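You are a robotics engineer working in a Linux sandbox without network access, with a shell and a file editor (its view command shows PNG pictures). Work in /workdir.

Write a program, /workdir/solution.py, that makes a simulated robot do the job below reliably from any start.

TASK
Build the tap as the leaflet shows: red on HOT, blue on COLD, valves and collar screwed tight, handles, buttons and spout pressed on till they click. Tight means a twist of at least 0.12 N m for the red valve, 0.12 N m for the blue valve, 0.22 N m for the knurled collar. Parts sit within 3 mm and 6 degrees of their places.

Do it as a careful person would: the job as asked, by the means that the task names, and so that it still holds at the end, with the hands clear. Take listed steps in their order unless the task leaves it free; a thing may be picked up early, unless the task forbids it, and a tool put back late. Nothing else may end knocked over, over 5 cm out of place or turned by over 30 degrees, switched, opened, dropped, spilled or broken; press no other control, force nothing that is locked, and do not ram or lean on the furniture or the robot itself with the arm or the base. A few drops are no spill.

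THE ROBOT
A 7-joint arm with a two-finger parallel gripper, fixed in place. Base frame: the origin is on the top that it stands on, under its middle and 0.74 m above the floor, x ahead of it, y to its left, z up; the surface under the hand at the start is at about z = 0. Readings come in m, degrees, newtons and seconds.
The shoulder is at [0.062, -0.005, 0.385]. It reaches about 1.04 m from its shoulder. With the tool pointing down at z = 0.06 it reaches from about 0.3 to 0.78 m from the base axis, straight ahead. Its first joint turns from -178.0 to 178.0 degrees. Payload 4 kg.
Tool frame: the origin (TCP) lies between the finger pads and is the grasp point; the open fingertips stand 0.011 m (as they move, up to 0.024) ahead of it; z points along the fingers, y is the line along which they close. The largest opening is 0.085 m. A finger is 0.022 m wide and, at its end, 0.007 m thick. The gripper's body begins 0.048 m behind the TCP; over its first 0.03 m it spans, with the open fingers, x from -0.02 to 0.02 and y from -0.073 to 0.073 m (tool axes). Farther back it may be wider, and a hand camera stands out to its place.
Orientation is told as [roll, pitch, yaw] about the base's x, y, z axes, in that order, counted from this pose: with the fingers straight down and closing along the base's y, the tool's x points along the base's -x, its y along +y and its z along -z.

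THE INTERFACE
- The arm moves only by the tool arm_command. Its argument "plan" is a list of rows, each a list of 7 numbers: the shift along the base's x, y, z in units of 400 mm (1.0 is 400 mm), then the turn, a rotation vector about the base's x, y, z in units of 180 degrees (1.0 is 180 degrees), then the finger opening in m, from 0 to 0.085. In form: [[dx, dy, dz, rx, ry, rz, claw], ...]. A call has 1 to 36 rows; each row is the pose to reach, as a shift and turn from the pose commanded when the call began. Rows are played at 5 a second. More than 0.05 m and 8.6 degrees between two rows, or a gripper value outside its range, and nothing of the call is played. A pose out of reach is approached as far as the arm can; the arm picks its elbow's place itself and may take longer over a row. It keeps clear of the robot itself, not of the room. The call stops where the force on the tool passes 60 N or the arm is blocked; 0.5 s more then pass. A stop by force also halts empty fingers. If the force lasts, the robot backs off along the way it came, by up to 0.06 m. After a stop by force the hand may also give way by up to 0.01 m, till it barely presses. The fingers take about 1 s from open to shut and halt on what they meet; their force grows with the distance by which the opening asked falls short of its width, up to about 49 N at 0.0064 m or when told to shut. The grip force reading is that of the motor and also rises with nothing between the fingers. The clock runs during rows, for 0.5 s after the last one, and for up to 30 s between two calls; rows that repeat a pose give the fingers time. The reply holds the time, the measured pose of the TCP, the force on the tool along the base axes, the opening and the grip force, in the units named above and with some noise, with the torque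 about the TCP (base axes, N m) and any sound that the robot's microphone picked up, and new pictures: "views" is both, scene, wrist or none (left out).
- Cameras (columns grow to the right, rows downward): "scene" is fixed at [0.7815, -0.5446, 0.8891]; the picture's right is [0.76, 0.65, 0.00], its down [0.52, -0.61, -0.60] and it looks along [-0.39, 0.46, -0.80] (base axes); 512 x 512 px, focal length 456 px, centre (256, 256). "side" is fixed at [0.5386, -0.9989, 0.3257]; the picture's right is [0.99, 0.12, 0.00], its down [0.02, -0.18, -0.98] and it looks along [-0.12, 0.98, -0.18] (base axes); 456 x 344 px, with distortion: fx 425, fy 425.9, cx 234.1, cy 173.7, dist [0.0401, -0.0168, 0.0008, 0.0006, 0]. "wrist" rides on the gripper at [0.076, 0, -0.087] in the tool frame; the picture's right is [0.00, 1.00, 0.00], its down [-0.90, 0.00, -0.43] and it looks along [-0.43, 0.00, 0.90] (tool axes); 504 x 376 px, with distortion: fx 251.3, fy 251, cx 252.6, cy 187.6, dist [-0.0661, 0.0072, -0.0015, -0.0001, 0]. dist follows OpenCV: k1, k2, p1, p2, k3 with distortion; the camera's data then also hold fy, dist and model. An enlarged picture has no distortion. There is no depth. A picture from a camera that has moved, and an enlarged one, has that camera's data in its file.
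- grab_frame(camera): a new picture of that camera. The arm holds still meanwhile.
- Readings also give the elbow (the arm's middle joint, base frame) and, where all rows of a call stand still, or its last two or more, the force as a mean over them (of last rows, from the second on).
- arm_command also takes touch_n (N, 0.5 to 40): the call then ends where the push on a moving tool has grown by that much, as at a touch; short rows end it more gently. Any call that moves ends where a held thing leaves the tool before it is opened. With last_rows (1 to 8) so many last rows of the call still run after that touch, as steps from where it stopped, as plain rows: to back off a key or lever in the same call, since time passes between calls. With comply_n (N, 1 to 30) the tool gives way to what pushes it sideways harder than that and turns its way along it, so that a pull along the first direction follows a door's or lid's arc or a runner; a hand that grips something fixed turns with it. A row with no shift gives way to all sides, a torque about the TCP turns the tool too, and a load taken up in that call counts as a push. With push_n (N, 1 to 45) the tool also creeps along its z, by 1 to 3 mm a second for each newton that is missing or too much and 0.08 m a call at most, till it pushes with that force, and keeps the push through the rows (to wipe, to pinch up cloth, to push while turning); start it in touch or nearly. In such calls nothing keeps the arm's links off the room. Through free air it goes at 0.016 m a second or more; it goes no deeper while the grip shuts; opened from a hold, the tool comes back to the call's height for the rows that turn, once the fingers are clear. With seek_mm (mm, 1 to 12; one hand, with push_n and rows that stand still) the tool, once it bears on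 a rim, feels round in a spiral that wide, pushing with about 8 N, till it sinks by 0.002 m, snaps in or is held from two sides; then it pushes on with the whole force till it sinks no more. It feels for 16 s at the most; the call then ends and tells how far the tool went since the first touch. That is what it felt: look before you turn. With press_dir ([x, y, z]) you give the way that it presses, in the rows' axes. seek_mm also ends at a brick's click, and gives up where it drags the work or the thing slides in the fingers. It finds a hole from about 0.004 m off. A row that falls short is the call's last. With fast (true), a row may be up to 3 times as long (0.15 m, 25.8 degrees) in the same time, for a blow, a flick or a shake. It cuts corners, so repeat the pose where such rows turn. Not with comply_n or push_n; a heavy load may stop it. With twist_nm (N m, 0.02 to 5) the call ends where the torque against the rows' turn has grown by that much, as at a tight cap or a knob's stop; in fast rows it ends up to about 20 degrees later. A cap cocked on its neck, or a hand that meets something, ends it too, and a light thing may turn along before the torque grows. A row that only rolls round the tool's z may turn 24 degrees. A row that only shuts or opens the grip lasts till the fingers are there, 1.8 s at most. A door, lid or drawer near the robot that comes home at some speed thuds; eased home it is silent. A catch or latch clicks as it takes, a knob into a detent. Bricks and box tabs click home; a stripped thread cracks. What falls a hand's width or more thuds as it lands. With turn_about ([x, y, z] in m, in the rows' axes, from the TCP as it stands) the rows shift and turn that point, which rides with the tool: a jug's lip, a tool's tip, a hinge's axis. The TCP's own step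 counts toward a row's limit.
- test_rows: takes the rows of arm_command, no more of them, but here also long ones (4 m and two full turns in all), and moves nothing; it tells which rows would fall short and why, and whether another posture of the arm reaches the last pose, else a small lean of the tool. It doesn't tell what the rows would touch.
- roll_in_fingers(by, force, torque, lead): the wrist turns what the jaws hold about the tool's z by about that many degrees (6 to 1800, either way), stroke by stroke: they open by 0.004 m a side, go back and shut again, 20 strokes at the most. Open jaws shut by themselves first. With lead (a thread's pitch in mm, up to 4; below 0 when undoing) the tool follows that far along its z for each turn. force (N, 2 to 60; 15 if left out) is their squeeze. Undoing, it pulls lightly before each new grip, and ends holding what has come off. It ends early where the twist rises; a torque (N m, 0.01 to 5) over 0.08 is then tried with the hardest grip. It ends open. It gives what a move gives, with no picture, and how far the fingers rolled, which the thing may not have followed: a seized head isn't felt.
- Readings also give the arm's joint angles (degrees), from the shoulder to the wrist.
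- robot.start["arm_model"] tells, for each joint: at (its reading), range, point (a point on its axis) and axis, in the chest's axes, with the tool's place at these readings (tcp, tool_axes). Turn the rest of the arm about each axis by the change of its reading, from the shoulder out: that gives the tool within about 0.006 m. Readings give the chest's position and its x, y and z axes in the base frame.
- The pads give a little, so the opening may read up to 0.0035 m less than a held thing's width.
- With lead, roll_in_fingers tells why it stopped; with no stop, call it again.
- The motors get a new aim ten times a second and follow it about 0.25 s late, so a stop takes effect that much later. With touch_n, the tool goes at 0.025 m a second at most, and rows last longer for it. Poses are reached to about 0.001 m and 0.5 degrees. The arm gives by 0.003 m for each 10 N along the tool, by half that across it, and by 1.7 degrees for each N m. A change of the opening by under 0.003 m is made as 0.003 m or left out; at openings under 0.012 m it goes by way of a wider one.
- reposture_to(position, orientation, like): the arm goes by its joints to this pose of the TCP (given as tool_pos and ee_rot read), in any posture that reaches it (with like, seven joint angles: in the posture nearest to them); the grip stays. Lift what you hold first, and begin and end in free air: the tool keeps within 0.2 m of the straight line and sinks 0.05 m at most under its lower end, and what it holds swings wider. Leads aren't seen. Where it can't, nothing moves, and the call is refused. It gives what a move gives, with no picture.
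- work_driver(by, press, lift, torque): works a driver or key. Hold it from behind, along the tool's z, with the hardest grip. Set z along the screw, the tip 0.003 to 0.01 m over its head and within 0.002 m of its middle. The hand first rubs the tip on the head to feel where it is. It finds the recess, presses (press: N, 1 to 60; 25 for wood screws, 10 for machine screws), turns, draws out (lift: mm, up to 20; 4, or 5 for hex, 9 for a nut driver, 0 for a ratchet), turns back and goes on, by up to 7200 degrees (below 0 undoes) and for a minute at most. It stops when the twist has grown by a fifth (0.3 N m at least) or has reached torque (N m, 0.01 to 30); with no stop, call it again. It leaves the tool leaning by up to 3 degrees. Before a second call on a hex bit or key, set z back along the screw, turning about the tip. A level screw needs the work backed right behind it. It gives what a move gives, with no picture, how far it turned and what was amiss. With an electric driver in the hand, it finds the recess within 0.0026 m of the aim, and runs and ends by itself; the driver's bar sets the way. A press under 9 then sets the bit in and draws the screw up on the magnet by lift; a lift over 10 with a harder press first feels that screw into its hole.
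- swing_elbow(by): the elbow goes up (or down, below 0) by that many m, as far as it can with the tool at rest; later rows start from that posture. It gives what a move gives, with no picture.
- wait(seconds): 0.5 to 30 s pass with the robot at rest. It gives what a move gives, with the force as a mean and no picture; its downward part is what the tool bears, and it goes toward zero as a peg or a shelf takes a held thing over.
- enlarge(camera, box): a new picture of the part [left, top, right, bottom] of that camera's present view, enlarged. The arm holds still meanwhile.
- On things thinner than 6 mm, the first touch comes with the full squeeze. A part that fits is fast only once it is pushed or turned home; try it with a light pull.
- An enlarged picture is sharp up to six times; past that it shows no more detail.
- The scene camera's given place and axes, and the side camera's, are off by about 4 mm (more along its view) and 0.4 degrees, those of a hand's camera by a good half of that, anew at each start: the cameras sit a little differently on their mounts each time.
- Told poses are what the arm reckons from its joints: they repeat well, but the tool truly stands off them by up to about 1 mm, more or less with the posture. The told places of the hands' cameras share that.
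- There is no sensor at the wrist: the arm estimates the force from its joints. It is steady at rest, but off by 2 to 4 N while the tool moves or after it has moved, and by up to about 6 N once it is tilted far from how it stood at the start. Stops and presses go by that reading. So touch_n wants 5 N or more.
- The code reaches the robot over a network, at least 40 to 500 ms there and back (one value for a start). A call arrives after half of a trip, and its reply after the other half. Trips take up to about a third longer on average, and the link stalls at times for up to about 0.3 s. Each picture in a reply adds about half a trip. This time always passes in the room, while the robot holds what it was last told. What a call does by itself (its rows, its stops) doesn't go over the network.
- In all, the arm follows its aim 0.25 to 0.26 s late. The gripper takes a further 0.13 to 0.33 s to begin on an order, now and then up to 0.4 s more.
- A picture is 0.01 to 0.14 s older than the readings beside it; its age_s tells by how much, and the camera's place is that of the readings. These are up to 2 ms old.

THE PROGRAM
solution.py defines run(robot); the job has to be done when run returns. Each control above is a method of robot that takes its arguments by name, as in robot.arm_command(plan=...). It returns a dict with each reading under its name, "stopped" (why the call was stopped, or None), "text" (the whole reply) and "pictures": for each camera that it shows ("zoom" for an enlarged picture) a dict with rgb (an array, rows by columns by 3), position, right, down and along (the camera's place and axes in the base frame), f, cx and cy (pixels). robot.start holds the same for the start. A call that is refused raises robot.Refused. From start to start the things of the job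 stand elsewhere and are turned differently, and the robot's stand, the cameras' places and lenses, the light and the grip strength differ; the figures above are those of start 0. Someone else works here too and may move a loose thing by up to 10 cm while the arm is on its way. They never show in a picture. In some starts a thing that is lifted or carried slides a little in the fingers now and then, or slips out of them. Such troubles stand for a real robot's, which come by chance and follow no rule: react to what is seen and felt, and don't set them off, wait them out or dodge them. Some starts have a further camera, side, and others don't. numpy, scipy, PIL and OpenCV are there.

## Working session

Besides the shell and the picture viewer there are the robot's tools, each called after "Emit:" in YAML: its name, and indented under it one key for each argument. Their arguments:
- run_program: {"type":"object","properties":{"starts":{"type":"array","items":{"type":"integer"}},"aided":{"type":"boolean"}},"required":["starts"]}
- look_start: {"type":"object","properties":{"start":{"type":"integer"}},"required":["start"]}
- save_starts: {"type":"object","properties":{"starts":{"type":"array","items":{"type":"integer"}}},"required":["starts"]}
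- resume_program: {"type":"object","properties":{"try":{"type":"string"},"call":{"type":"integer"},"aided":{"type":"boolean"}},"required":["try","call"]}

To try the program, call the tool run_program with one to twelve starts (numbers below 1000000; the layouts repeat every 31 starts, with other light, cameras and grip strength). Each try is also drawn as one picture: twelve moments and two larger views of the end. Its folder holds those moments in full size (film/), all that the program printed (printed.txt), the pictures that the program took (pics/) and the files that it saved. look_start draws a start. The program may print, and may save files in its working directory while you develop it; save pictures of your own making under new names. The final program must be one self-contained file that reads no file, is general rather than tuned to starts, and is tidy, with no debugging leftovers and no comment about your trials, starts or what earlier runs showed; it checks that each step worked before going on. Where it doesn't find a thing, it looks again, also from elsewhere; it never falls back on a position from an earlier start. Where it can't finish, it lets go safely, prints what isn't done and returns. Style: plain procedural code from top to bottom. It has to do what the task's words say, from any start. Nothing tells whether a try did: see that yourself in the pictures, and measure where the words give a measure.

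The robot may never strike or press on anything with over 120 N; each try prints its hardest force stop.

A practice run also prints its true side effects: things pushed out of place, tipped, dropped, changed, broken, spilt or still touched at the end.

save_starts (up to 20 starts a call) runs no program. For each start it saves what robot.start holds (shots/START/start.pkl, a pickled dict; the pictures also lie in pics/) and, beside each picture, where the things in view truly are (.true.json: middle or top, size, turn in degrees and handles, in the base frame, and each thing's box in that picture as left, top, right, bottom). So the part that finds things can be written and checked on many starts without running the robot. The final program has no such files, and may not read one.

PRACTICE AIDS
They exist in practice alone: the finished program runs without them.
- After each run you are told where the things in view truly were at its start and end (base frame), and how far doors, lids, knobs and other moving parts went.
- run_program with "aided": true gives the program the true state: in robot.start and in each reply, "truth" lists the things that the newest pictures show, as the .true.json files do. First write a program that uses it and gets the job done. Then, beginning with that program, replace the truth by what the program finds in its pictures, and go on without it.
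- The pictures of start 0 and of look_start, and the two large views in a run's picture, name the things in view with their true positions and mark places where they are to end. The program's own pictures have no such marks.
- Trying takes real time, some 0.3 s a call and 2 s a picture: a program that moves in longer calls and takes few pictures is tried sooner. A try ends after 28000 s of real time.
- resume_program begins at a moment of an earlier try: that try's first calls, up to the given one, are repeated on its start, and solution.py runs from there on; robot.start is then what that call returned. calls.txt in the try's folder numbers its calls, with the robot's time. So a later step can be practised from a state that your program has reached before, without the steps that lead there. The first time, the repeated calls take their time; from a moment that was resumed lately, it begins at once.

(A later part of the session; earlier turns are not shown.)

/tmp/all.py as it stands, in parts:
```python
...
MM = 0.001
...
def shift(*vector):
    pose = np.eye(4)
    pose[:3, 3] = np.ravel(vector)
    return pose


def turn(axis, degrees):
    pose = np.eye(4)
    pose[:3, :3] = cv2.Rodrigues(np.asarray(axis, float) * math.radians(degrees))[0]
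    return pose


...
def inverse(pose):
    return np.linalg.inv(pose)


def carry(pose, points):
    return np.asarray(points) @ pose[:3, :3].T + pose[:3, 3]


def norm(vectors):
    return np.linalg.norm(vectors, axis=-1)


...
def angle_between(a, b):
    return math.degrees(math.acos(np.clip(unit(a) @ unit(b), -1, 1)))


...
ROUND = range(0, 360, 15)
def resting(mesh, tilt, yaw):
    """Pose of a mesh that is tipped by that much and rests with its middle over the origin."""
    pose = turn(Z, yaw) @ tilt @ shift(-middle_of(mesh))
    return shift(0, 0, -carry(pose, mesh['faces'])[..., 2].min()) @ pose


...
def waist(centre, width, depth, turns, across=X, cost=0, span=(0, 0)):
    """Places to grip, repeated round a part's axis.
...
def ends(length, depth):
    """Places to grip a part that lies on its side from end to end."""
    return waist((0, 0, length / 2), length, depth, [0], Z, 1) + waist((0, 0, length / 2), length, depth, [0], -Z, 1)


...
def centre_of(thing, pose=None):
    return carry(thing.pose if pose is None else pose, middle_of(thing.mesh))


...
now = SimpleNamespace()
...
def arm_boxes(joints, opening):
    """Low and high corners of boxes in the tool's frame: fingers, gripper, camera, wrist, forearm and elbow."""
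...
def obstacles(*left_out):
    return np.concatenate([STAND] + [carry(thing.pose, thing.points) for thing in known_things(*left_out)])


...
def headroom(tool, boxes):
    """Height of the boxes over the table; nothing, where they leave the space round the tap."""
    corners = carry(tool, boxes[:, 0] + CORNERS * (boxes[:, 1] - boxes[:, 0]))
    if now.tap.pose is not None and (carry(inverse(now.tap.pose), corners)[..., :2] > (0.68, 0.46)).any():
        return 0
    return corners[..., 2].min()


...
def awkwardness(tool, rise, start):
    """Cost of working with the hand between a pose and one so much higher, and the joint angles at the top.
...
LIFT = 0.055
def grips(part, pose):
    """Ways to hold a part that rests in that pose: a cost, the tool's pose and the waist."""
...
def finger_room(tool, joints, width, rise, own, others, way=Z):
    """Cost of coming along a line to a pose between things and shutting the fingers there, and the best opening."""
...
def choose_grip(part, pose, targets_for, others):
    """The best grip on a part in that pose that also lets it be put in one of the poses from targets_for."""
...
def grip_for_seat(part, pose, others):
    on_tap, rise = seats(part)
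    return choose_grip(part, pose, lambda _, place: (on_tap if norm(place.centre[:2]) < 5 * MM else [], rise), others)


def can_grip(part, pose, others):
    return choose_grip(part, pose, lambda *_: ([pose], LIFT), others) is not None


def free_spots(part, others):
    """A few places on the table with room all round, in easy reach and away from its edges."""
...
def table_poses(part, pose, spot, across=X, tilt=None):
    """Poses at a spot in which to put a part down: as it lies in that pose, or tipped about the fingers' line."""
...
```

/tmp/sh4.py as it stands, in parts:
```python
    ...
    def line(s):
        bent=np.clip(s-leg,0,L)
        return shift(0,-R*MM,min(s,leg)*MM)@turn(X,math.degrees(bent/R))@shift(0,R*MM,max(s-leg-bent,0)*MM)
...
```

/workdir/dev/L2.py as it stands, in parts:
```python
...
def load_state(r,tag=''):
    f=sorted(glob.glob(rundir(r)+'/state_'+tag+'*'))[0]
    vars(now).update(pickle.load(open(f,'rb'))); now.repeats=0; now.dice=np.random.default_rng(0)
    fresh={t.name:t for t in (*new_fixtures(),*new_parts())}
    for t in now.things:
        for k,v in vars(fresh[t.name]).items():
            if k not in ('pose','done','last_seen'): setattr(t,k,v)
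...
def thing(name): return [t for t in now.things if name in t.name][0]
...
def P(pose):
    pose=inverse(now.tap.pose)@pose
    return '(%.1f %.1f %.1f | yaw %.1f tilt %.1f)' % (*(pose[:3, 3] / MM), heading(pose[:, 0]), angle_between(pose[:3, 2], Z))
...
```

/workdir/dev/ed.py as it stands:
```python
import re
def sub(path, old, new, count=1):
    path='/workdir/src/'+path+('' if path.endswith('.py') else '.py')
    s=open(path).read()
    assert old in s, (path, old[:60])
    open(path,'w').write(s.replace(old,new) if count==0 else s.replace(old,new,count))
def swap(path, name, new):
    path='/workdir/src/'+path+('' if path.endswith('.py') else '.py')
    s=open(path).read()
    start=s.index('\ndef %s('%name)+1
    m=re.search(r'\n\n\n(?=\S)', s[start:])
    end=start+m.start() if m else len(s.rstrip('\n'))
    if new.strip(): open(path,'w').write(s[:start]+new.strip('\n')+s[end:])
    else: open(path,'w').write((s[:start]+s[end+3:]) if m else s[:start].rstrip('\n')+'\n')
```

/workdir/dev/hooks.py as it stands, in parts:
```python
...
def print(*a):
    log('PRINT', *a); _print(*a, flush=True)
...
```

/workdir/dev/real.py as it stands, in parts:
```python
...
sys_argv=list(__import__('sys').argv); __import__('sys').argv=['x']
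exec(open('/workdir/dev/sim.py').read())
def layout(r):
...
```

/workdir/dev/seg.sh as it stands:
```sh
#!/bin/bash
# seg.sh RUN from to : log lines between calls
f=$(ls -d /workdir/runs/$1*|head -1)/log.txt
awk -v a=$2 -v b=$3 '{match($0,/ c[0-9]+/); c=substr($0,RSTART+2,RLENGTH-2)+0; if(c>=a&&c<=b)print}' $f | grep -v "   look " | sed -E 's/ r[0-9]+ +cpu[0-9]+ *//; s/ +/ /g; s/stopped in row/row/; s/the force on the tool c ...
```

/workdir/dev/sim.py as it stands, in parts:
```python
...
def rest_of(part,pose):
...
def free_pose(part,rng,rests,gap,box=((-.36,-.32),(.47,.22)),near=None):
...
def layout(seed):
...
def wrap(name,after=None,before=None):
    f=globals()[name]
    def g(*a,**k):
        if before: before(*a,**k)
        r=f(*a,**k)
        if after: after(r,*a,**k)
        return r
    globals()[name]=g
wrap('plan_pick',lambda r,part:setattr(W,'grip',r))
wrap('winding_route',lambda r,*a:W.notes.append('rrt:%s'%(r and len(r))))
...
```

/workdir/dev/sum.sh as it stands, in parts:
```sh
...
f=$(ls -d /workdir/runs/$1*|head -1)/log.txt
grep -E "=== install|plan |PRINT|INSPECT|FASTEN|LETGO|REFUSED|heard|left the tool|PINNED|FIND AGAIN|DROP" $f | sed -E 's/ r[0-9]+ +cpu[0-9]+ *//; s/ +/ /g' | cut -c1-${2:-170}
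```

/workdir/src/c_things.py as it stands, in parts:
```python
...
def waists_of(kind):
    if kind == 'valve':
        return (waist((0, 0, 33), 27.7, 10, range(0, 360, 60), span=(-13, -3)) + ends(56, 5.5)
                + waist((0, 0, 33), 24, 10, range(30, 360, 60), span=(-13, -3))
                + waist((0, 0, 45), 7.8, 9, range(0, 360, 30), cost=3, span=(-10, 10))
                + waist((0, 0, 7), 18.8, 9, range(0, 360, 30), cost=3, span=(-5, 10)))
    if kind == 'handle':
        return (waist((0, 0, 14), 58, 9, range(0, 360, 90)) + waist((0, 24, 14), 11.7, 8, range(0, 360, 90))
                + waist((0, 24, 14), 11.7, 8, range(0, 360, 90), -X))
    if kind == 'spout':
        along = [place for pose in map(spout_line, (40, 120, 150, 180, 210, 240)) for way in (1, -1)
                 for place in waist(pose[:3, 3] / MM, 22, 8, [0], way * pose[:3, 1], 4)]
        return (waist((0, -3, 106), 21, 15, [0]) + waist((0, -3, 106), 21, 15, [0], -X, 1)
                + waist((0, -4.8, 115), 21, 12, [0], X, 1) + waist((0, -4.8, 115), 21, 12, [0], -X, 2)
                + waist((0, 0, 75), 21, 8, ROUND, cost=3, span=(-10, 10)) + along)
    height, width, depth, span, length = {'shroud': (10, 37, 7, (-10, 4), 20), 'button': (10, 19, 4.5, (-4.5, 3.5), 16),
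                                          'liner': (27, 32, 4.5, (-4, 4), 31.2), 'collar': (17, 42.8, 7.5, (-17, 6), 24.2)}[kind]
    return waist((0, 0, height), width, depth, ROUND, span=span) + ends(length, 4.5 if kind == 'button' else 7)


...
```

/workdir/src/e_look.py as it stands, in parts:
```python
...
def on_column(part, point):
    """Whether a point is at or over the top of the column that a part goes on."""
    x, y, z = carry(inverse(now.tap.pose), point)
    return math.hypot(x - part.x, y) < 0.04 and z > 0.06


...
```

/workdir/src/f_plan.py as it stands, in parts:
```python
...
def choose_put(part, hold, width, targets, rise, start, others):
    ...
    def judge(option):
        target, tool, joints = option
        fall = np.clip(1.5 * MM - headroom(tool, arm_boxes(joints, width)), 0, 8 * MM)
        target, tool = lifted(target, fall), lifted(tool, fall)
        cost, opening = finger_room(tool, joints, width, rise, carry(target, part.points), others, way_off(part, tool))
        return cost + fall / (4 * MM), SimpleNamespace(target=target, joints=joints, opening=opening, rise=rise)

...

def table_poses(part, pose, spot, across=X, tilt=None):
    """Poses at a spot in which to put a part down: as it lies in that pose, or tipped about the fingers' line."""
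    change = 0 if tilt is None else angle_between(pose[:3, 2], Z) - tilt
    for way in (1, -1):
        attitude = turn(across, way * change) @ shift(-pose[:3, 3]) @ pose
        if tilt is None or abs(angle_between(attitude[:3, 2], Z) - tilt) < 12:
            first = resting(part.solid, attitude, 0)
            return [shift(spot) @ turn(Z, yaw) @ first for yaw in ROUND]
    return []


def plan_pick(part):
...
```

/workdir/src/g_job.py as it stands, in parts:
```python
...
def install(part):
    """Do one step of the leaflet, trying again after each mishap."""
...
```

```bash
cd /workdir && ls runs/040_start34/state_* | head -30; dev/seg.sh 040_start34 285 345 170 | grep -v "fit #" | head -90
```

```text
runs/040_start34/state_00_c43.pkl
runs/040_start34/state_01_c100.pkl
runs/040_start34/state_02_c158.pkl
runs/040_start34/state_03_c202.pkl
runs/040_start34/state_04_c224.pkl
runs/040_start34/state_05_c253.pkl
runs/040_start34/state_06_c279.pkl
runs/040_start34/state_end_c752.pkl
runs/040_start34/state_lost_c172.pkl
runs/040_start34/state_lost_c293.pkl
runs/040_start34/state_pin_c116.pkl
runs/040_start34/state_pin_c174.pkl
runs/040_start34/state_pin_c295.pkl
runs/040_start34/state_pin_c315.pkl
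runs/040_start34/state_pin_c335.pkl
runs/040_start34/state_pin_c355.pkl
runs/040_start34/state_pin_c375.pkl
runs/040_start34/state_pin_c395.pkl
runs/040_start34/state_pin_c415.pkl
runs/040_start34/state_pin_c435.pkl
runs/040_start34/state_pin_c455.pkl
runs/040_start34/state_pin_c475.pkl
runs/040_start34/state_pin_c500.pkl
runs/040_start34/state_pin_c519.pkl
runs/040_start34/state_pin_c539.pkl
runs/040_start34/state_pin_c560.pkl
runs/040_start34/state_pin_c57.pkl
runs/040_start34/state_pin_c581.pkl
runs/040_start34/state_pin_c601.pkl
runs/040_start34/state_pin_c621.pkl
[ 724 c285] . arm_c 1 (268.5 46.2 61.2 | yaw 89.6 tilt 15.5) w35.2 F [-0.6 1.1 0.9] J [35 74 0 42 17 62 92] 
[ 726 c286] . arm_c 7 (268.5 46.6 30.6 | yaw 89.6 tilt 15.5) w35.2 F [-0.9 2.2 1.6] J [35 77 1 42 17 60 91] {'touch_n': 12} 
[ 728 c287] . arm_c 1 (268.5 46.4 31.3 | yaw 89.6 tilt 15.5) w18.7 F [-1. 2.2 2. ] J [35 77 1 42 17 60 91] 
[ 729 c288] . arm_c 3 (268.2 46.4 86.5 | yaw 89.6 tilt 15.5) w18.7 F [-1.5 1.4 -0.6] J [35 72 0 43 17 64 92] 
[ 729 c288] route 3 0.02
[ 732 c289] . repos 0 (217.9 9.4 149.1 | yaw 71.2 tilt 14.4) w18.7 F [ 0.1 0.8 -0.5] J [30 61 0 56 17 61 79] 
[ 732 c289] DROP red button on HOT (219.0 6.0 117.6 | yaw -117.1 tilt 4.1)
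[ 734 c290] . arm_c 3 (218.2 9.8 148.7 | yaw 71.3 tilt 14.4) w38.5 F [-0.1 0.8 -0.1] J [30 61 0 56 17 62 79] >> heard: thud
[ 736 c291] . arm_c 1 (218.2 9.8 148.7 | yaw 71.3 tilt 14.4) w0.0 F [-0.1 0.6 -0.2] J [30 61 0 56 17 62 79] 
[ 736 c291] PRINT red button on HOT: the held thing left the tool (test)
[ 736 c291] PRINT red button on HOT: it slipped out of the fingers
[ 738 c292] . arm_c 3 (217.4 9.7 228.1 | yaw 71.3 tilt 14.4) w0.0 F [ 0.4 2.5 -0.7] J [30 56 -1 51 16 70 81] 
[ 740 c293] . arm_c 1 (217.5 9.6 228.2 | yaw 71.3 tilt 14.4) w85.0 F [ 0.2 2.5 -0.4] J [30 56 -1 51 16 71 81] 
[ 740 c293] FIND AGAIN red button on HOT
[ 740 c293] TRUE red index button [248.3 13.9 8.4] yaw -208 tilt 180
[ 740 c295] match red button on HOT 0.87 (248.1 14.5 16.4 | yaw -45.2 tilt 180.0)
[ 740 c295] PIN red button on HOT [248. 14. 8.]
[ 740 c295] route 2 0.02
[ 748 c296] . repos 0 (270.3 5.9 130.9 | yaw -20.0 tilt 0.1) w85.0 F [0.2 0.6 0.9] J [25 76 1 22 -1 82 0] 
[ 748 c297] . arm_c 1 (270.6 4.4 130.4 | yaw -20.0 tilt 0.1) w85.0 F [1.1 0.3 1. ] J [25 76 1 22 -1 82 0] 
[ 748 c298] route 2 0.02
[ 755 c299] . repos 0 (258.3 37.5 130.2 | yaw 70.0 tilt 0.2) w85.0 F [1.4 1.2 1.3] J [27 70 -1 36 1 74 87] 
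[ 756 c300] . arm_c 1 (257.7 36.5 130.9 | yaw 70.0 tilt 0.2) w85.0 F [0.6 1.1 1. ] J [27 70 -1 36 1 74 87] 
[ 756 c301] like wrist red button on HOT 0.82 (248.6 12.8 15.6 | yaw -42.5 tilt 179.7)
[ 756 c301] like wrist red button on HOT 0.83 (248.6 12.8 15.5 | yaw -41.9 tilt 179.7)
[ 756 c301] like wrist red button on HOT 0.83 (248.6 12.8 15.5 | yaw -164.7 tilt 179.6)
[ 756 c301] like wrist red button on HOT 0.81 (248.5 12.8 15.5 | yaw 74.1 tilt 179.6)
[ 756 c301] like wrist red button on HOT 0.65 (248.8 12.9 -3.2 | yaw -47.3 tilt 1.1)
[ 756 c301] like wrist red button on HOT 0.47 (247.3 13.9 -2.8 | yaw 66.4 tilt 11.0)
[ 756 c301] PINNED red button on HOT (array([248.6, 12.8, 7.5]), '(248.6 12.8 15.5 | yaw -41.9 tilt 179.7)') TRUE red index button [248.3 13.9 8.4] yaw -208 tilt 180
[ 756 c301] plan red button on HOT tool (248.5 12.8 26.7 | yaw 63.1 tilt 0.2) camup -0.00 width 0.019 open 0.035 J [25. 73. 0. 38. 0. 68. 83.] detour
[ 788 c302] . arm_c 1 (257.8 36.8 130.7 | yaw 70.0 tilt 0.2) w35.2 F [0.7 1.3 1.3] J [27 70 -1 36 1 74 87] 
[ 789 c303] . arm_c 2 (248.7 13.4 81.6 | yaw 63.1 tilt 0.3) w35.2 F [0.3 0.4 2. ] J [25 73 0 38 0 68 83] 
[ 789 c304] like wrist red button on HOT 0.77 (248.7 13.1 16.3 | yaw -36.0 tilt 179.6)
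[ 789 c304] letter (64, np.float32(0.10420849))
[ 791 c305] . arm_c 1 (248.8 13.2 57.9 | yaw 63.2 tilt 0.3) w35.2 F [-1.5 0.8 0.5] J [25 75 -1 38 1 66 83] 
[ 793 c306] . arm_c 7 (248.6 13.0 27.3 | yaw 63.2 tilt 0.3) w35.2 F [0.9 2. 0.5] J [25 78 -1 38 1 64 83] {'touch_n': 12} 
[ 795 c307] . arm_c 1 (248.6 13.0 27.5 | yaw 63.2 tilt 0.3) w18.7 F [1. 2. 0.7] J [25 78 -1 38 1 64 83] 
[ 796 c308] . arm_c 3 (248.0 13.5 82.6 | yaw 63.1 tilt 0.3) w18.7 F [-1.1 1.6 0.2] J [25 73 -1 39 1 68 83] 
[ 796 c308] route 2 0.02
[ 801 c309] . repos 0 (0.1 -124.6 122.9 | yaw -2.7 tilt 0.3) w18.7 F [-0.3 1.6 1.7] J [ 3 51 0 83 0 46 40] 
[ 802 c310] . arm_c 2 (0.4 -124.6 83.4 | yaw -2.6 tilt 0.3) w18.7 F [0.3 1.7 0.6] J [ 3 55 0 84 0 42 40] 
[ 802 c310] hold before [ 0.1 -0. 11.2] [0.005 0.001 1. ]
[ 802 c310] TRUE red index button [ 1.2 -124.7 63.4] yaw 86 tilt 180
[ 802 c311] letter (85, np.float32(0.29335943))
[ 802 c311] hold [ 0.8 0.9 11.5] [ 0.002 -0.005 1. ]
[ 805 c312] . arm_c 1 (-0.7 -123.9 43.3 | yaw -2.6 tilt 0.6) w18.7 F [1.3 2. 1.4] J [ 2 59 0 84 0 36 40] 
[ 808 c313] . arm_c 10 (-1.0 -123.3 27.4 | yaw -2.6 tilt 0.6) w18.7 F [-0.3 2.6 1.1] J [ 2 60 0 84 0 35 40] {'touch_n': 6} >> row 10: TOUCH
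[ 808 c313] LETGO red button on HOT (-0.2 -124.4 15.9 | yaw -101.8 tilt 179.5)
[ 809 c314] . arm_c 1 (-1.0 -123.4 27.3 | yaw -2.6 tilt 0.6) w35.2 F [0.1 2.8 0.7] J [ 2 60 0 84 0 35 40] 
[ 811 c315] . arm_c 3 (-0.7 -123.7 82.6 | yaw -2.6 tilt 0.6) w35.2 F [0.1 2.1 2.1] J [ 2 54 0 84 1 40 40] 
[ 811 c315] PIN red button on HOT [ -0. -124. 8.]
[ 813 c316] . arm_c 1 (-0.3 -123.9 82.5 | yaw -2.6 tilt 0.6) w85.0 F [0.4 2.1 2.5] J [ 2 55 0 84 1 40 40] 
[ 813 c316] route 2 0.02
[ 816 c317] . repos 0 (16.8 -140.7 129.8 | yaw -42.8 tilt 0.1) w85.0 F [-0.2 1.3 2.1] J [ 2 53 0 77 0 50 0] 
[ 817 c318] . arm_c 1 (16.1 -141.6 129.9 | yaw -42.7 tilt 0.1) w85.0 F [0.2 1.2 1.7] J [ 2 53 0 77 0 50 1] 
[ 817 c318] TRUE red index button [ 0.5 -124. 8.4] yaw 86 tilt 180
[ 817 c319] route 2 0.02
[ 823 c320] . repos 0 (18.2 -106.8 130.0 | yaw 47.1 tilt 0.1) w85.0 F [-0.7 2.7 0.1] J [ 4 50 -1 83 2 47 86] 
[ 824 c321] . arm_c 1 (17.3 -107.7 129.8 | yaw 47.1 tilt 0.1) w85.0 F [-1.1 2.6 0.3] J [ 4 50 -1 83 2 47 86] 
[ 824 c322] like wrist red button on HOT 0.78 (-0.6 -125.3 15.4 | yaw -48.4 tilt 179.9)
[ 824 c322] like wrist red button on HOT 0.78 (-0.6 -125.3 15.4 | yaw -45.0 tilt 179.7)
[ 824 c322] like wrist red button on HOT 0.61 (-0.5 -125.3 -3.4 | yaw -45.0 tilt 0.2)
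[ 824 c322] like wrist red button on HOT 0.61 (-0.8 -125.5 -3.4 | yaw 74.5 tilt 1.7)
[ 824 c322] like wrist red button on HOT 0.62 (-0.7 -125.6 -3.4 | yaw -164.3 tilt 1.8)
[ 824 c322] like wrist red button on HOT 0.77 (-0.6 -125.4 15.3 | yaw -176.0 tilt 179.0)
[ 824 c322] PINNED red button on HOT (array([ -0.6, -125.3, 7.4]), '(-0.6 -125.3 15.4 | yaw -48.4 tilt 179.9)') TRUE red index button [ 0.5 -124. 8.4] yaw 86 tilt 180
[ 824 c322] plan red button on HOT tool (-0.6 -125.3 26.5 | yaw 41.6 tilt 0.1) camup -0.00 width 0.019 open 0.035 J [ 2. 55. 0. 84. 0. 41. 84.] detour
[ 856 c323] . arm_c 1 (17.3 -107.6 129.8 | yaw 47.1 tilt 0.1) w34.8 F [-0.8 2.4 0.2] J [ 4 50 -1 83 2 47 86] 
[ 857 c324] . arm_c 2 (-0.5 -125.5 82.1 | yaw 41.6 tilt 0.2) w34.8 F [1. 1.7 0.8] J [ 2 55 0 84 1 41 84] 
[ 857 c325] like wrist red button on HOT 0.76 (-0.2 -125.1 16.0 | yaw -51.6 tilt 179.7)
[ 857 c325] letter (67, np.float32(0.11535645))
[ 859 c326] . arm_c 1 (-0.2 -124.8 57.4 | yaw 41.7 tilt 0.4) w34.8 F [0.7 2.4 0.9] J [ 2 57 -1 84 1 39 84] 
[ 861 c327] . arm_c 7 (0.2 -125.0 27.6 | yaw 41.7 tilt 0.4) w34.8 F [2.3 2. 0.7] J [ 2 61 -1 83 1 36 84] {'touch_n': 12} 
[ 863 c328] . arm_c 1 (0.1 -124.9 27.5 | yaw 41.7 tilt 0.4) w18.7 F [2.5 1.9 0.7] J [ 2 61 -1 83 1 36 84] 
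[ 864 c329] . arm_c 3 (-0.5 -124.9 82.8 | yaw 41.7 tilt 0.4) w18.7 F [1.9 1.2 1.7] J [ 1 55 -2 84 1 41 84] 
[ 865 c330] . arm_c 1 (0.9 -124.5 83.4 | yaw 44.9 tilt 0.4) w18.7 F [0.4 0.1 1.5] J [ 2 55 -1 84 0 41 88] 
[ 865 c330] hold before [-0.5 0. 11.5] [-0.002 -0.002 1. ]
[ 865 c330] TRUE red index button [ 1.2 -123.3 64.4] yaw 89 tilt 180
[ 865 c331] letter (91, np.float32(0.29589328))
[ 865 c331] hold [-0.3 0.1 11.7] [-0.01 -0.003 1. ]
[ 868 c332] . arm_c 1 (0.0 -124.7 43.2 | yaw 44.9 tilt 0.4) w18.7 F [-0.5 0.8 -0.1] J [ 2 59 -1 84 1 37 87] 
[ 870 c333] . arm_c 10 (0.1 -124.7 27.5 | yaw 44.9 tilt 0.4) w18.7 F [-0.8 2.1 0.6] J [ 2 61 -1 83 1 36 87] {'touch_n': 6} >> row 10: TOUCH
[ 870 c333] LETGO red button on HOT (0.1 -125.0 15.7 | yaw -48.4 tilt 179.9)
[ 872 c334] . arm_c 1 (0.2 -124.8 27.5 | yaw 44.9 tilt 0.4) w35.2 F [-0.6 2.1 0.2] J [ 2 61 -1 83 1 36 87] 
[ 873 c335] . arm_c 3 (-0.0 -124.6 83.1 | yaw 44.9 tilt 0.5) w35.2 F [0.4 2.3 0.4] J [ 1 55 -2 84 1 41 87] 
[ 873 c335] PIN red button on HOT [ 0. -125. 8.]
[ 875 c336] . arm_c 1 (0.2 -124.5 82.6 | yaw 44.9 tilt 0.4) w85.0 F [0.3 2.2 0.2] J [ 1 55 -2 84 1 41 87] 
[ 875 c336] route 2 0.02
[ 880 c337] . repos 0 (16.8 -141.6 130.0 | yaw -42.8 tilt 0.2) w85.0 F [-0.8 2.6 0.6] J [ 2 53 1 77 -1 50 1] 
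```

```bash
cd /workdir && cat > /tmp/t1.py <<'EOF'
exec(open('/workdir/dev/L2.py').read())
import collections
load_state('040_start34','pin_c335')
p=thing('red button'); now.held=None
p.pose=shift(carry(now.tap.pose,(0,-0.125,0))*(1,1,0))@resting(p.solid,turn(X,180),0)
others=obstacles(p); own=carry(p.pose,p.points)
st=collections.defaultdict(collections.Counter)
spot=next(free_spots(p,others))
for extra,tool,place in grips(p,p.pose):
    tilt=round(angle_between(tool[:3,2],-Z))*np.sign(round(tool[2,0],3))
    cost,j=awkwardness(tool,LIFT,now.joints)
    if j is None: st[tilt]['unreach']+=1; continue
    hr=headroom(tool,arm_boxes(j,place.width))
    if hr<=MM: st[tilt]['low %.1f'%(hr/MM)]+=1; continue
    c,o=finger_room(tool,j,place.width,LIFT,own,others)
    if not o: st[tilt]['noroom']+=1; continue
    if extra>0.1 and extra!=3*0.45: continue
    hold=inverse(tool)@p.pose
    tg=table_poses(p,p.pose,spot,tool[:3,1],77)
    t2=tg[0]@inverse(hold)
    st[tilt]['ok put tilt %.0f hr %.1f'%(angle_between(t2[:3,2],-Z)*np.sign(t2[2,0]),headroom(t2,arm_boxes(j,place.width)[:13])/MM)]+=1
for k in sorted(st): print(k,dict(st[k]))
EOF
python /tmp/t1.py
```

```text
-45.0 {'noroom': 44, 'ok put tilt 58 hr -7.4': 5, 'ok put tilt 58 hr -7.9': 4, 'unreach': 32, 'ok put tilt 58 hr -7.8': 1}
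-30.0 {'noroom': 48, 'ok put tilt 73 hr -24.4': 15, 'ok put tilt 73 hr -24.9': 10, 'ok put tilt 73 hr -24.8': 5, 'unreach': 6}
-15.0 {'noroom': 46, 'ok put tilt 88 hr -48.6': 19, 'ok put tilt 88 hr -49.0': 19, 'unreach': 10}
0.0 {'ok put tilt 103 hr -126.8': 21, 'ok put tilt 103 hr -127.3': 21, 'unreach': 30}
15.0 {'ok put tilt 118 hr -215.0': 21, 'ok put tilt 118 hr -215.4': 7, 'ok put tilt 118 hr -215.5': 14, 'unreach': 30}
30.0 {'ok put tilt 133 hr -286.3': 16, 'ok put tilt 133 hr -286.8': 16, 'noroom': 30, 'unreach': 24}
45.0 {'ok put tilt 148 hr -340.0': 2, 'ok put tilt 148 hr -340.5': 8, 'ok put tilt 148 hr -340.1': 6, 'noroom': 36, 'unreach': 28}
60.0 {'ok put tilt 163 hr -369.8': 1, 'ok put tilt 163 hr -370.3': 2, 'noroom': 78, 'unreach': 54, 'ok put tilt 163 hr -369.9': 1}
```

```bash
cd /workdir && for f in runs/0{2,3}*/log.txt; do grep -H -B1 "left the tool" $f | grep -v "(test)" | grep -E "^runs.*(arm_c|repos|roll)" | sed -E 's/ r[0-9]+ +cpu[0-9]+ *//; s/ +/ /g; s/F \[[^]]*\] J \[[^]]*\]//' | cut -c1-200; done | head -50; echo; grep -h "PRINT" runs/03[2-8]*/log.txt | sed -E 's/.*PRINT //' | sort | uniq -c | sort -rn | head -30
```

```text
runs/025_start0/log.txt-[ 376 c145] . arm_c 1 (161.8 -294.4 28.3 | yaw 26.6 tilt 29.8) w27.5  
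runs/025_start0/log.txt:[ 378 c146] . arm_c 3 (161.7 -294.4 83.3 | yaw 26.6 tilt 29.7) w0.0  >> stopped in row 3: the held thing left the tool; the commanded pose is now the measured one
runs/025_start0/log.txt-[ 905 c382] . arm_c 1 (-20.3 -213.4 47.8 | yaw -109.8 tilt 14.3) w31.2  
runs/025_start0/log.txt:[ 906 c383] . arm_c 3 (-20.5 -213.5 102.1 | yaw -109.9 tilt 14.2) w0.0  >> stopped in row 3: the held thing left the tool; the commanded pose is now the measured one
runs/025_start0/log.txt-[ 994 c427] . repos 0 (208.4 -152.3 147.9 | yaw 102.8 tilt 27.9) w31.5  
runs/025_start0/log.txt:[ 996 c428] . repos 0 (215.7 -133.8 158.2 | yaw 102.3 tilt 29.0) w0.0  >> heard: thud | stopped: the held thing left the tool; the commanded pose is now the measured one
runs/026_start2/log.txt-[ 85 c62 ] . arm_c 1 (-143.5 -254.0 147.6 | yaw -41.7 tilt 29.2) w0.0  
runs/026_start2/log.txt-[ 534 c241] . arm_c 1 (65.3 -207.8 47.0 | yaw -36.6 tilt 45.6) w0.0  
runs/026_start2/log.txt:[ 535 c242] . arm_c 3 (64.1 -207.7 99.7 | yaw -36.7 tilt 45.3) w0.0  >> stopped in row 3: the held thing left the tool; the commanded pose is now the measured one
runs/026_start2/log.txt-[ 770 c316] . arm_c 1 (-89.0 -4.2 138.7 | yaw -90.1 tilt 15.2) w0.0  
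runs/026_start2/log.txt-[ 809 c339] . arm_c 1 (-130.4 -194.0 81.0 | yaw 31.8 tilt 14.8) w0.0  
runs/026_start2/log.txt-[ 961 c427] . arm_c 1 (225.8 -208.1 161.7 | yaw -10.4 tilt 15.3) w0.0  
runs/026_start2/log.txt-[1120 c508] . arm_c 1 (-27.8 -17.0 180.7 | yaw 24.7 tilt 13.0) w0.0  
runs/027_start3/log.txt-[ 308 c121] . arm_c 7 (-3.7 -162.0 32.1 | yaw 69.7 tilt 29.5) w43.7  {'touch_n': 12} 
runs/027_start3/log.txt:[ 310 c122] . arm_c 1 (-1.8 -163.5 39.3 | yaw 69.9 tilt 29.8) w0.0  >> stopped in row 1: the held thing left the tool; the commanded pose is now the measured one
runs/027_start3/log.txt-[ 496 c173] . repos 0 (153.9 -366.8 150.0 | yaw -20.4 tilt 39.1) w36.7  
runs/027_start3/log.txt:[ 499 c174] . repos 0 (49.9 -297.5 184.9 | yaw 0.5 tilt 39.3) w0.0  >> heard: thud | stopped: the held thing left the tool; the commanded pose is now the measured one
runs/027_start5/log.txt:[ 586 c220] . repos 0 (167.9 93.9 127.2 | yaw 95.6 tilt 14.5) w0.0  >> stopped: the held thing left the tool; the commanded pose is now the measured one
runs/027_start5/log.txt:[ 651 c262] . arm_c 2 (261.0 39.4 84.5 | yaw 96.4 tilt 15.0) w20.4  >> stopped in row 1: the held thing left the tool; the commanded pose is now the measured one
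runs/029_start6/log.txt-[ 367 c144] . arm_c 1 (48.9 137.8 26.7 | yaw 84.7 tilt 29.9) w27.6  
runs/029_start6/log.txt:[ 369 c145] . arm_c 3 (48.3 137.1 82.3 | yaw 84.6 tilt 29.9) w0.0  >> stopped in row 3: the held thing left the tool; the commanded pose is now the measured one
runs/029_start6/log.txt-[ 893 c379] . arm_c 12 (-1.3 -0.6 115.5 | yaw 75.2 tilt 0.3) w19.6  {'push_n': 35, 'press_dir': [0, 0, -1]} 
runs/029_start6/log.txt:[ 895 c380] . arm_c 2 (0.7 0.6 154.7 | yaw 75.2 tilt 0.1) w20.7  >> stopped in row 2: the held thing left the tool; the commanded pose is now the measured one
runs/029_start7/log.txt-[ 247 c91 ] . repos 0 (-341.8 -192.0 96.0 | yaw -73.2 tilt 11.4) w27.5  
runs/029_start7/log.txt:[ 249 c92 ] . repos 0 (-209.0 -250.2 84.7 | yaw -41.6 tilt 20.5) w0.0  >> stopped: the held thing left the tool; the commanded pose is now the measured one
runs/029_start7/log.txt-[ 739 c350] . arm_c 12 (3.5 -1.4 114.4 | yaw 75.0 tilt 0.7) w20.3  {'push_n': 35, 'press_dir': [0, 0, -1]} 
runs/029_start7/log.txt:[ 740 c351] . arm_c 2 (0.2 0.1 157.5 | yaw 74.7 tilt 0.0) w20.0  >> stopped in row 2: the held thing left the tool; the commanded pose is now the measured one
runs/029_start8/log.txt-[ 811 c348] . arm_c 12 (-1.3 0.4 115.4 | yaw 90.2 tilt 0.3) w20.2  {'push_n': 45, 'press_dir': [0, 0, -1]} 
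runs/029_start8/log.txt:[ 813 c349] . arm_c 2 (0.1 0.0 150.7 | yaw 90.2 tilt 0.1) w21.2  >> stopped in row 2: the held thing left the tool; the commanded pose is now the measured one
runs/032_start9/log.txt-[ 816 c332] . arm_c 12 (0.7 0.8 124.0 | yaw 105.1 tilt 0.1) w18.0  {'push_n': 30, 'press_dir': [0, 0, -1]} 
runs/032_start9/log.txt:[ 819 c333] . arm_c 12 (0.1 1.1 114.9 | yaw 105.1 tilt 0.2) w18.0  {'push_n': 45, 'press_dir': [0, 0, -1]} >> stopped in row 8: the held thing left the tool; the commanded pose
runs/038_start31/log.txt-[ 160 c69 ] . repos 0 (-124.3 -183.6 132.6 | yaw 72.7 tilt 24.5) w8.1  
runs/038_start31/log.txt:[ 163 c70 ] . repos 0 (121.4 -248.7 87.2 | yaw 70.8 tilt 15.7) w0.0  >> stopped: the held thing left the tool; the commanded pose is now the measured one
runs/038_start33/log.txt-[ 518 c179] . arm_c 1 (-129.7 -193.6 27.4 | yaw -146.2 tilt 14.9) w36.4  
runs/038_start33/log.txt:[ 520 c180] . arm_c 3 (-129.8 -194.2 82.9 | yaw -146.2 tilt 14.9) w0.0  >> stopped in row 3: the held thing left the tool; the commanded pose is now the measured one
runs/038_start38/log.txt-[ 740 c314] . arm_c 12 (0.7 -0.7 120.2 | yaw 179.4 tilt 0.5) w18.9  {'push_n': 30, 'press_dir': [0, 0, -1]} 
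runs/038_start38/log.txt:[ 741 c315] . arm_c 12 (1.1 -0.9 115.5 | yaw 179.4 tilt 0.4) w14.7  {'push_n': 45, 'press_dir': [0, 0, -1]} >> stopped in row 2: the held thing left the tool; the commanded po
runs/038_start39/log.txt-[ 563 c200] . arm_c 1 (43.5 95.8 27.9 | yaw -96.9 tilt 15.0) w36.7  
runs/038_start39/log.txt:[ 564 c201] . arm_c 3 (43.3 95.5 82.9 | yaw -96.9 tilt 15.0) w2.2  >> stopped in row 3: the held thing left the tool; the commanded pose is now the measured one
runs/038_start42/log.txt-[ 134 c64 ] . repos 0 (114.8 -208.9 238.2 | yaw -151.6 tilt 37.1) w8.1  
runs/038_start42/log.txt:[ 136 c65 ] . repos 0 (-4.3 -240.4 147.7 | yaw -160.0 tilt 20.0) w0.0  >> heard: thud | stopped: the held thing left the tool; the commanded pose is now the measured one

     33 shroud on COLD: there is no clear way for the arm
     24 red valve on HOT: there is no clear way for the arm
     19 The tap is built.
      9 shroud on HOT: there is no clear way for the arm
      6 spout: it does not go on
      5 spout: it does not sit right
      3 spout: the hand does not get to its place
      3 spout: it is not home
      3 red valve on HOT: it is not where it was
      2 spout: it is not where it was
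      2 spout: it cannot be made out between the fingers
      2 shroud on HOT: it is not where it was
      2 shroud on COLD: stopped in row 3: the held thing left the tool; the commanded pose is now the measured one
      2 shroud on COLD: it slipped out of the fingers
      2 red valve on HOT: the held thing left the tool; the commanded pose is now the measured one
      2 red valve on HOT: it slipped out of the fingers
      2 Not done: shroud on COLD, red handle on HOT, blue handle on COLD, red button on HOT, blue button on COLD, liner, collar, spout
      1 spout: it is not on its column
      1 shroud on HOT: the fingers did not close on it
      1 shroud on HOT: it sits differently in the fingers
      1 shroud on COLD: stopped in row 2: the arm was blocked (upper arm on something outside); the commanded pose is now the measured one
      1 shroud on COLD: stopped in row 1: the arm was blocked (upper arm on something outside); the commanded pose is now the measured one
      1 red valve on HOT: the fingers did not close on it
      1 red valve on HOT: it is not on its column
      1 real 909
      1 real 853
      1 real 847
      1 real 814
      1 real 812
      1 real 782
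```

```bash
cd /workdir && cp -r src old/src_041 && cat > /tmp/e.py <<'EOF'
exec(open('/workdir/dev/ed.py').read())
swap('f_plan','table_poses','''
def table_poses(part, pose, spot, across=X, tilt=None):
    """Poses at a spot in which to put a part down: as it lies in that pose, or tipped about the fingers' line."""
    attitudes = [shift(-pose[:3, 3]) @ pose]
    if tilt is not None:
        change = angle_between(pose[:3, 2], Z) - tilt
        attitudes = [turn(across, way * change) @ attitudes[0] for way in (1, -1)]
    rests = [resting(part.solid, attitude, 0) for attitude in attitudes
             if tilt is None or abs(angle_between(attitude[:3, 2], Z) - tilt) < 12]
    return [shift(spot) @ turn(Z, yaw) @ rest for rest in rests for yaw in ROUND]
''')
swap('f_plan','plan_pick','''
def better_tilts(part):
    """Tilts at which to let go of a part so that it comes to lie more upright; from its head it goes on its side."""
    tilt = angle_between(part.pose[:3, 2], Z)
    if part.kind in ('valve', 'spout'):
        return []
    return [0] if tilt < 105 else [tilt - 103] if part.kind == 'handle' else [90, 103]


def plan_pick(part):
    """A grip that takes a part to the tap or else to a free spot, where it lies more upright or can be gripped better."""
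    def righted(tool, _=None):
        return table_poses(part, part.pose, spot, tool[:3, 1], tilt), LIFT

    others = obstacles(part)
    grip, part.detour = grip_for_seat(part, part.pose, others), []
    if grip or not can_grip(part, part.pose, others):
        return grip
    for spot in free_spots(part, others):
        for tilt in better_tilts(part):
            grip = choose_grip(part, part.pose, righted, others)
            if grip:
                part.detour = righted(part.pose @ inverse(grip.hold))[0]
                return grip
        poses = table_poses(part, part.pose, spot)
        part.detour = [pose for pose in poses[::2] if grip_for_seat(part, pose, others)] or poses
        grip = choose_grip(part, part.pose, lambda *_: (part.detour, LIFT), others)
        if grip:
            return grip
    return None
''')
sub('c_things','''    return waist((0, 0, height), width, depth, ROUND, span=span) + ends(length, 4.5 if kind == 'button' else 7)
''','''    barrel = waist((0, 0, 10), 25.8, 8, ROUND, span=(-10, 8)) if kind == 'liner' else []
    return waist((0, 0, height), width, depth, ROUND, span=span) + barrel + ends(length, 4.5 if kind == 'button' else 7)
''')
EOF
python /tmp/e.py && cat > dev/tum.py <<'EOF'
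"""tum.py seed0 seed1 kinds : mock installs of parts lying in each tumbled attitude"""
import sys; ARGS=sys.argv[1:]; sys.argv=['x']
exec(open('/workdir/dev/sim.py').read())
def _let2(part,*a):
    pose=now.tool@now.hold
    if not on_column(part,carry(pose,.03*Z)): W.notes.append('rel%d(tool%d,fall%.0f)'%(round(angle_between(pose[:3,2],Z)),angle_between(now.tool[:3,2],-Z)*np.sign(now.tool[2,0]),carry(pose,part.points)[:,2].min()/MM))
wrap('let_go',None,_let2)
for seed in range(int(ARGS[0]),int(ARGS[1])):
    for kind in ARGS[2].split(','):
        rng=layout(seed); part=[p for p in now.parts if p.kind==kind][-1 if seed%2 else 0]
        classes=sorted({round(angle_between(t[:3,2],Z)) for t in part.tumbles})
        for c in classes:
            rng=layout(seed); part=[p for p in now.parts if p.kind==kind][-1 if seed%2 else 0]
            for q in now.parts[:now.parts.index(part)]:
                q.done=True; q.pose=W.true[q.name]=now.tap.pose@shift(q.x,0,q.home)
            pose=free_pose(part,rng,[t for t in part.tumbles if round(angle_between(t[:3,2],Z))==c],0.002,near=(centre_of(part)+centre_of(now.tap))/2)
            if pose is None: continue
            part.pose=W.true[part.name]=rest_of(part,pose) if kind=='valve' else pose
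            W.drop=0; W.calls=0; W.pressing=False; W.part=part; t=time.time(); r=norm(centre_of(part)[:2])
            st=pickle.dumps((dict(vars(now)),dict(vars(W)))); where=P(part.pose)
            install(part)
            if not part.done or len(W.notes)>6: open('/tmp/fails/t%d_%s_%d.pkl'%(seed,kind,c),'wb').write(st)
            builtins.print(seed,kind,c,'ok  ' if part.done else 'FAIL','r%.2f'%r,where[:22],'%ds %dc'%(time.time()-t,W.calls),dict(collections.Counter(n for n in W.notes if not n.startswith('detour'))),'HITS %s'%dict(collections.Counter(W.hits)) if W.hits else '',flush=True)
EOF
export OMP_NUM_THREADS=1; (timeout 560 python dev/tum.py 0 5 button,liner > /tmp/o1.txt 2>&1 &) ; timeout 560 python dev/tum.py 0 5 shroud,collar,handle > /tmp/o2.txt 2>&1; sleep 5; cat /tmp/o1.txt /tmp/o2.txt | cut -c1-220
```

```text
0 button 50 ok   r0.61 (19.6 -134.6 3.8 | yaw 1s 22c {} 
0 button 90 ok   r0.61 (20.7 -133.1 9.5 | yaw 1s 29c {} 
0 button 180 ok   r0.61 (16.0 -139.6 16.0 | ya 22s 66c {'rel90(tool44,fall7)': 1, 'rel0(tool60,fall7)': 1} 
0 liner 82 ok   r0.71 (134.0 -116.9 12.8 | y 12s 27c {} 
0 liner 180 ok   r0.71 (125.0 -129.4 31.2 | y 24s 50c {'rel90(tool44,fall1)': 1} 
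1 button 50 ok   r0.61 (98.7 -109.3 3.8 | yaw 7s 27c {} 
1 button 90 ok   r0.61 (158.6 -24.4 9.5 | yaw 24s 61c {'drag:button': 1, 'rel90(tool0,fall-1)': 1} 
1 button 180 FAIL r0.63 (180.3 -17.5 16.0 | ya 189s 413c {'rel90(tool44,fall7)': 1, 'rel90(tool0,fall-1)': 23} 
1 liner 82 ok   r0.51 (-45.2 -87.0 12.8 | ya 5s 26c {} 
1 liner 180 ok   r0.50 (-152.3 -162.9 31.2 |  24s 50c {'rel90(tool59,fall-0)': 1} 
2 button 50 ok   r0.57 (-36.6 -101.9 3.8 | ya 2s 24c {} 
2 button 90 ok   r0.57 (-38.4 -102.5 9.5 | ya 51s 65c {'rel90(tool0,fall-1)': 1, 'rel0(tool45,fall6)': 1} 
2 button 180 ok   r0.56 (-39.5 -102.2 16.0 | y 47s 75c {'rel90(tool44,fall7)': 1, 'rel0(tool45,fall6)': 1} 
2 liner 82 ok   r0.68 (84.3 -91.7 12.8 | yaw 32s 44c {'rel82(tool0,fall-1)': 1} 
2 liner 180 ok   r0.56 (-57.0 -119.5 31.2 | y 29s 49c {'rel90(tool59,fall-1)': 1} 
3 button 50 ok   r0.54 (-65.4 -107.0 3.8 | ya 10s 26c {} 
3 button 90 ok   r0.54 (-66.8 -108.2 9.5 | ya 11s 48c {'rel90(tool0,fall-1)': 1} 
3 button 180 ok   r0.54 (-60.9 -102.9 16.0 | y 24s 67c {'rel90(tool44,fall7)': 1, 'rel0(tool60,fall7)': 1} 
0 shroud 90 ok   r0.58 (-27.5 -148.3 18.5 | y 6s 20c {} 
0 shroud 180 ok   r0.58 (-33.3 -156.4 20.0 | y 16s 43c {'rel90(tool59,fall-1)': 1} 
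0 collar 90 ok   r0.66 (88.3 -93.5 21.4 | yaw 10s 26c {} 
0 collar 180 ok   r0.66 (81.2 -103.3 24.2 | ya 27s 50c {'rel90(tool44,fall-1)': 1} 
0 handle 27 ok   r0.79 (263.9 15.1 5.0 | yaw  2s 38c {'rel0(tool-12,fall-1)': 1} 
0 handle 153 ok   r0.79 (263.9 15.1 29.5 | yaw 25s 62c {'rel153(tool15,fall-1)': 1, 'rel77(tool58,fall-1)': 1} 
0 handle 180 ok   r0.79 (259.1 13.8 22.0 | yaw 10s 45c {'rel77(tool-58,fall-1)': 1} 
1 shroud 90 ok   r0.57 (72.2 -75.3 18.5 | yaw 6s 22c {} 
1 shroud 180 ok   r0.46 (-82.9 -78.4 20.0 | ya 20s 44c {'rel90(tool44,fall-1)': 1} 
1 collar 90 ok   r0.49 (-49.2 -93.1 21.4 | ya 36s 44c {'rel90(tool-15,fall-1)': 1} 
1 collar 180 ok   r0.50 (-27.8 -74.8 24.2 | ya 27s 51c {'rel90(tool44,fall-0)': 1} 
1 handle 27 ok   r0.51 (-24.2 -81.7 5.0 | yaw 0s 21c {} 
1 handle 153 ok   r0.51 (-24.2 -81.7 29.5 | ya 5s 42c {'rel50(tool58,fall-1)': 1} 
1 handle 180 ok   r0.51 (-27.0 -85.8 22.0 | ya 27s 44c {'rel77(tool58,fall-1)': 1} 
2 shroud 90 ok   r0.66 (78.4 -79.4 18.5 | yaw 10s 24c {} 
2 shroud 180 ok   r0.66 (79.1 -89.4 20.0 | yaw 32s 45c {'rel90(tool59,fall-0)': 1} 
2 collar 90 ok   r0.63 (-16.5 -196.6 21.4 | y 7s 26c {} 
2 collar 180 ok   r0.57 (-29.5 -97.8 24.2 | ya 24s 49c {'rel90(tool59,fall-0)': 1} 
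2 handle 27 ok   r0.53 (10.9 123.1 5.0 | yaw  0s 22c {} 
2 handle 153 ok   r0.53 (10.9 123.1 29.5 | yaw 31s 62c {'rel153(tool-15,fall-1)': 1, 'rel77(tool58,fall-1)': 1} 
2 handle 180 ok   r0.53 (11.2 118.1 22.0 | yaw 13s 44c {'rel77(tool58,fall-1)': 1} 
3 shroud 90 ok   r0.60 (-48.2 -176.8 18.5 | y 5s 19c {} 
3 shroud 180 ok   r0.60 (-40.8 -170.2 20.0 | y 24s 42c {'rel90(tool59,fall-1)': 1} 
3 collar 90 ok   r0.60 (4.1 -117.7 21.4 | yaw 39s 43c {'rel90(tool-15,fall-1)': 1} 
3 collar 180 ok   r0.60 (13.1 -109.7 24.2 | ya 24s 48c {'rel90(tool59,fall-1)': 1} 
3 handle 27 ok   r0.73 (219.0 15.8 5.0 | yaw  3s 22c {} 
3 handle 153 ok   r0.73 (219.0 15.8 29.5 | yaw 24s 60c {'rel153(tool0,fall-1)': 1, 'rel77(tool58,fall-1)': 1} 
3 handle 180 ok   r0.73 (221.3 11.4 22.0 | yaw 9s 43c {'rel77(tool58,fall-1)': 1} 
4 shroud 90 ok   r0.58 (-70.8 78.5 18.5 | yaw 36s 41c {'rel90(tool-15,fall-1)': 1} 
```

```bash
cd /workdir && cat > /tmp/e.py <<'EOF'
exec(open('/workdir/dev/ed.py').read())
swap('f_plan','better_tilts','''
def grip_for_righting(part, pose, spot, others):
    """A grip by which a part in that pose can be put down more upright at a spot, and the poses for that.

    A part that stands on its head goes on its side first; a handle is let go where it topples the right way.
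    """
    def righted(tool, _=None):
        return table_poses(part, pose, spot, tool[:3, 1], goal), LIFT

    tilt = angle_between(pose[:3, 2], Z)
    goals = [0] if tilt < 105 else [tilt - 103] if part.kind == 'handle' else [90, 103]
    for goal in goals if tilt > 10 and part.kind not in ('valve', 'spout') else ():
        grip = choose_grip(part, pose, righted, others)
        if grip:
            return grip, righted(pose @ inverse(grip.hold))[0]
    return None, []
''')
swap('f_plan','plan_pick','''
def plan_pick(part):
    """A grip that takes a part to the tap or else to a free spot, where it lies more upright or can be gripped better."""
    def leads_on(pose):
        return grip_for_seat(part, pose, others) or grip_for_righting(part, pose, spot, others)[0]

    others = obstacles(part)
    grip, part.detour = grip_for_seat(part, part.pose, others), []
    if grip or not can_grip(part, part.pose, others):
        return grip
    for spot in free_spots(part, others):
        grip, part.detour = grip_for_righting(part, part.pose, spot, others)
        if not grip:
            poses = table_poses(part, part.pose, spot)
            part.detour = list(filter(leads_on, poses[::2])) or poses
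            grip = choose_grip(part, part.pose, lambda *_: (part.detour, LIFT), others)
        if grip:
            return grip
    return None
''')
sub('c_things','''    barrel = waist((0, 0, 10), 25.8, 8, ROUND, span=(-10, 8)) if kind == 'liner' else []
    return waist((0, 0, height), width, depth, ROUND, span=span) + barrel + ends(length, 4.5 if kind == 'button' else 7)
''','''    deeper = {'button': waist((0, 0, 10), 19, 8, ROUND, cost=0.5, span=span),
              'liner': waist((0, 0, 10), 25.8, 8, ROUND, span=(-10, 8))}.get(kind, [])
    return waist((0, 0, height), width, depth, ROUND, span=span) + deeper + ends(length, 4.5 if kind == 'button' else 7)
''')
sub('f_plan','cost + fall / (4 * MM)','cost + fall / (2 * MM)')
EOF
python /tmp/e.py; export OMP_NUM_THREADS=1; pkill -f tum.py; (timeout 560 python dev/tum.py 0 4 button > /tmp/o1.txt 2>&1 &) ; timeout 560 python dev/tum.py 4 9 button > /tmp/o2.txt 2>&1; sleep 5; cat /tmp/o1.txt /tmp/o2.txt | cut -c1-220
```

```text
0 button 50 ok   r0.61 (19.6 -134.6 3.8 | yaw 1s 22c {} 
0 button 90 ok   r0.61 (20.7 -133.1 9.5 | yaw 3s 29c {} 
0 button 180 ok   r0.61 (16.0 -139.6 16.0 | ya 56s 81c {'rel90(tool59,fall3)': 1, 'rel90(tool0,fall-1)': 1, 'rel0(tool60,fall1)': 1} 
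1 button 50 ok   r0.61 (98.7 -109.3 3.8 | yaw 7s 27c {} 
1 button 90 ok   r0.61 (158.6 -24.4 9.5 | yaw 54s 61c {'drag:button': 1, 'rel90(tool0,fall-1)': 1} 
1 button 180 ok   r0.63 (180.3 -17.5 16.0 | ya 70s 91c {'rel90(tool44,fall7)': 1, 'rel90(tool0,fall-1)': 1, 'rel0(tool60,fall-1)': 1} 
2 button 50 ok   r0.57 (-36.6 -101.9 3.8 | ya 2s 24c {} 
2 button 90 ok   r0.57 (-38.4 -102.5 9.5 | ya 41s 47c {'rel90(tool0,fall-1)': 1} 
2 button 180 ok   r0.56 (-39.5 -102.2 16.0 | y 88s 72c {'rel90(tool44,fall3)': 1, 'rel0(tool45,fall2)': 1} 
3 button 50 ok   r0.54 (-65.4 -107.0 3.8 | ya 12s 26c {} 
4 button 50 ok   r0.64 (36.5 -86.2 3.8 | yaw  2s 24c {} 
4 button 90 ok   r0.64 (38.4 -85.7 9.5 | yaw  7s 29c {} 
4 button 180 ok   r0.64 (30.6 -87.8 16.0 | yaw 34s 68c {'rel90(tool59,fall3)': 1, 'rel0(tool60,fall5)': 1} 
5 button 50 ok   r0.48 (-29.4 93.5 3.8 | yaw  4s 24c {} 
5 button 90 ok   r0.48 (-28.7 95.3 9.5 | yaw  39s 47c {'rel90(tool0,fall-1)': 1} 
5 button 180 ok   r0.38 (-148.6 70.1 16.0 | ya 34s 67c {'rel103(tool-46,fall2)': 1, 'rel0(tool60,fall1)': 1} 
6 button 50 ok   r0.55 (104.8 79.5 3.8 | yaw  12s 27c {} 
6 button 90 ok   r0.55 (106.5 80.4 9.5 | yaw  60s 65c {'rel90(tool-30,fall-1)': 1, 'rel0(tool60,fall1)': 1} 
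6 button 180 ok   r0.55 (99.4 76.7 16.0 | yaw  77s 82c {'rel90(tool59,fall4)': 1, 'rel90(tool0,fall-1)': 1, 'rel0(tool60,fall1)': 1} 
7 button 50 ok   r0.59 (144.6 -152.2 3.8 | ya 1s 25c {} 
7 button 90 ok   r0.59 (146.3 -151.4 9.5 | ya 7s 43c {'rel0(tool60,fall1)': 1} 
7 button 180 ok   r0.57 (159.0 -146.4 16.0 | y 31s 64c {'rel90(tool59,fall3)': 1, 'rel0(tool60,fall5)': 1} 
8 button 50 ok   r0.63 (45.8 -133.8 3.8 | yaw 2s 22c {} 
8 button 90 ok   r0.63 (45.6 -132.0 9.5 | yaw 5s 26c {} 
8 button 180 ok   r0.63 (46.4 -139.9 16.0 | ya 30s 51c {'rel90(tool59,fall4)': 1} 
```

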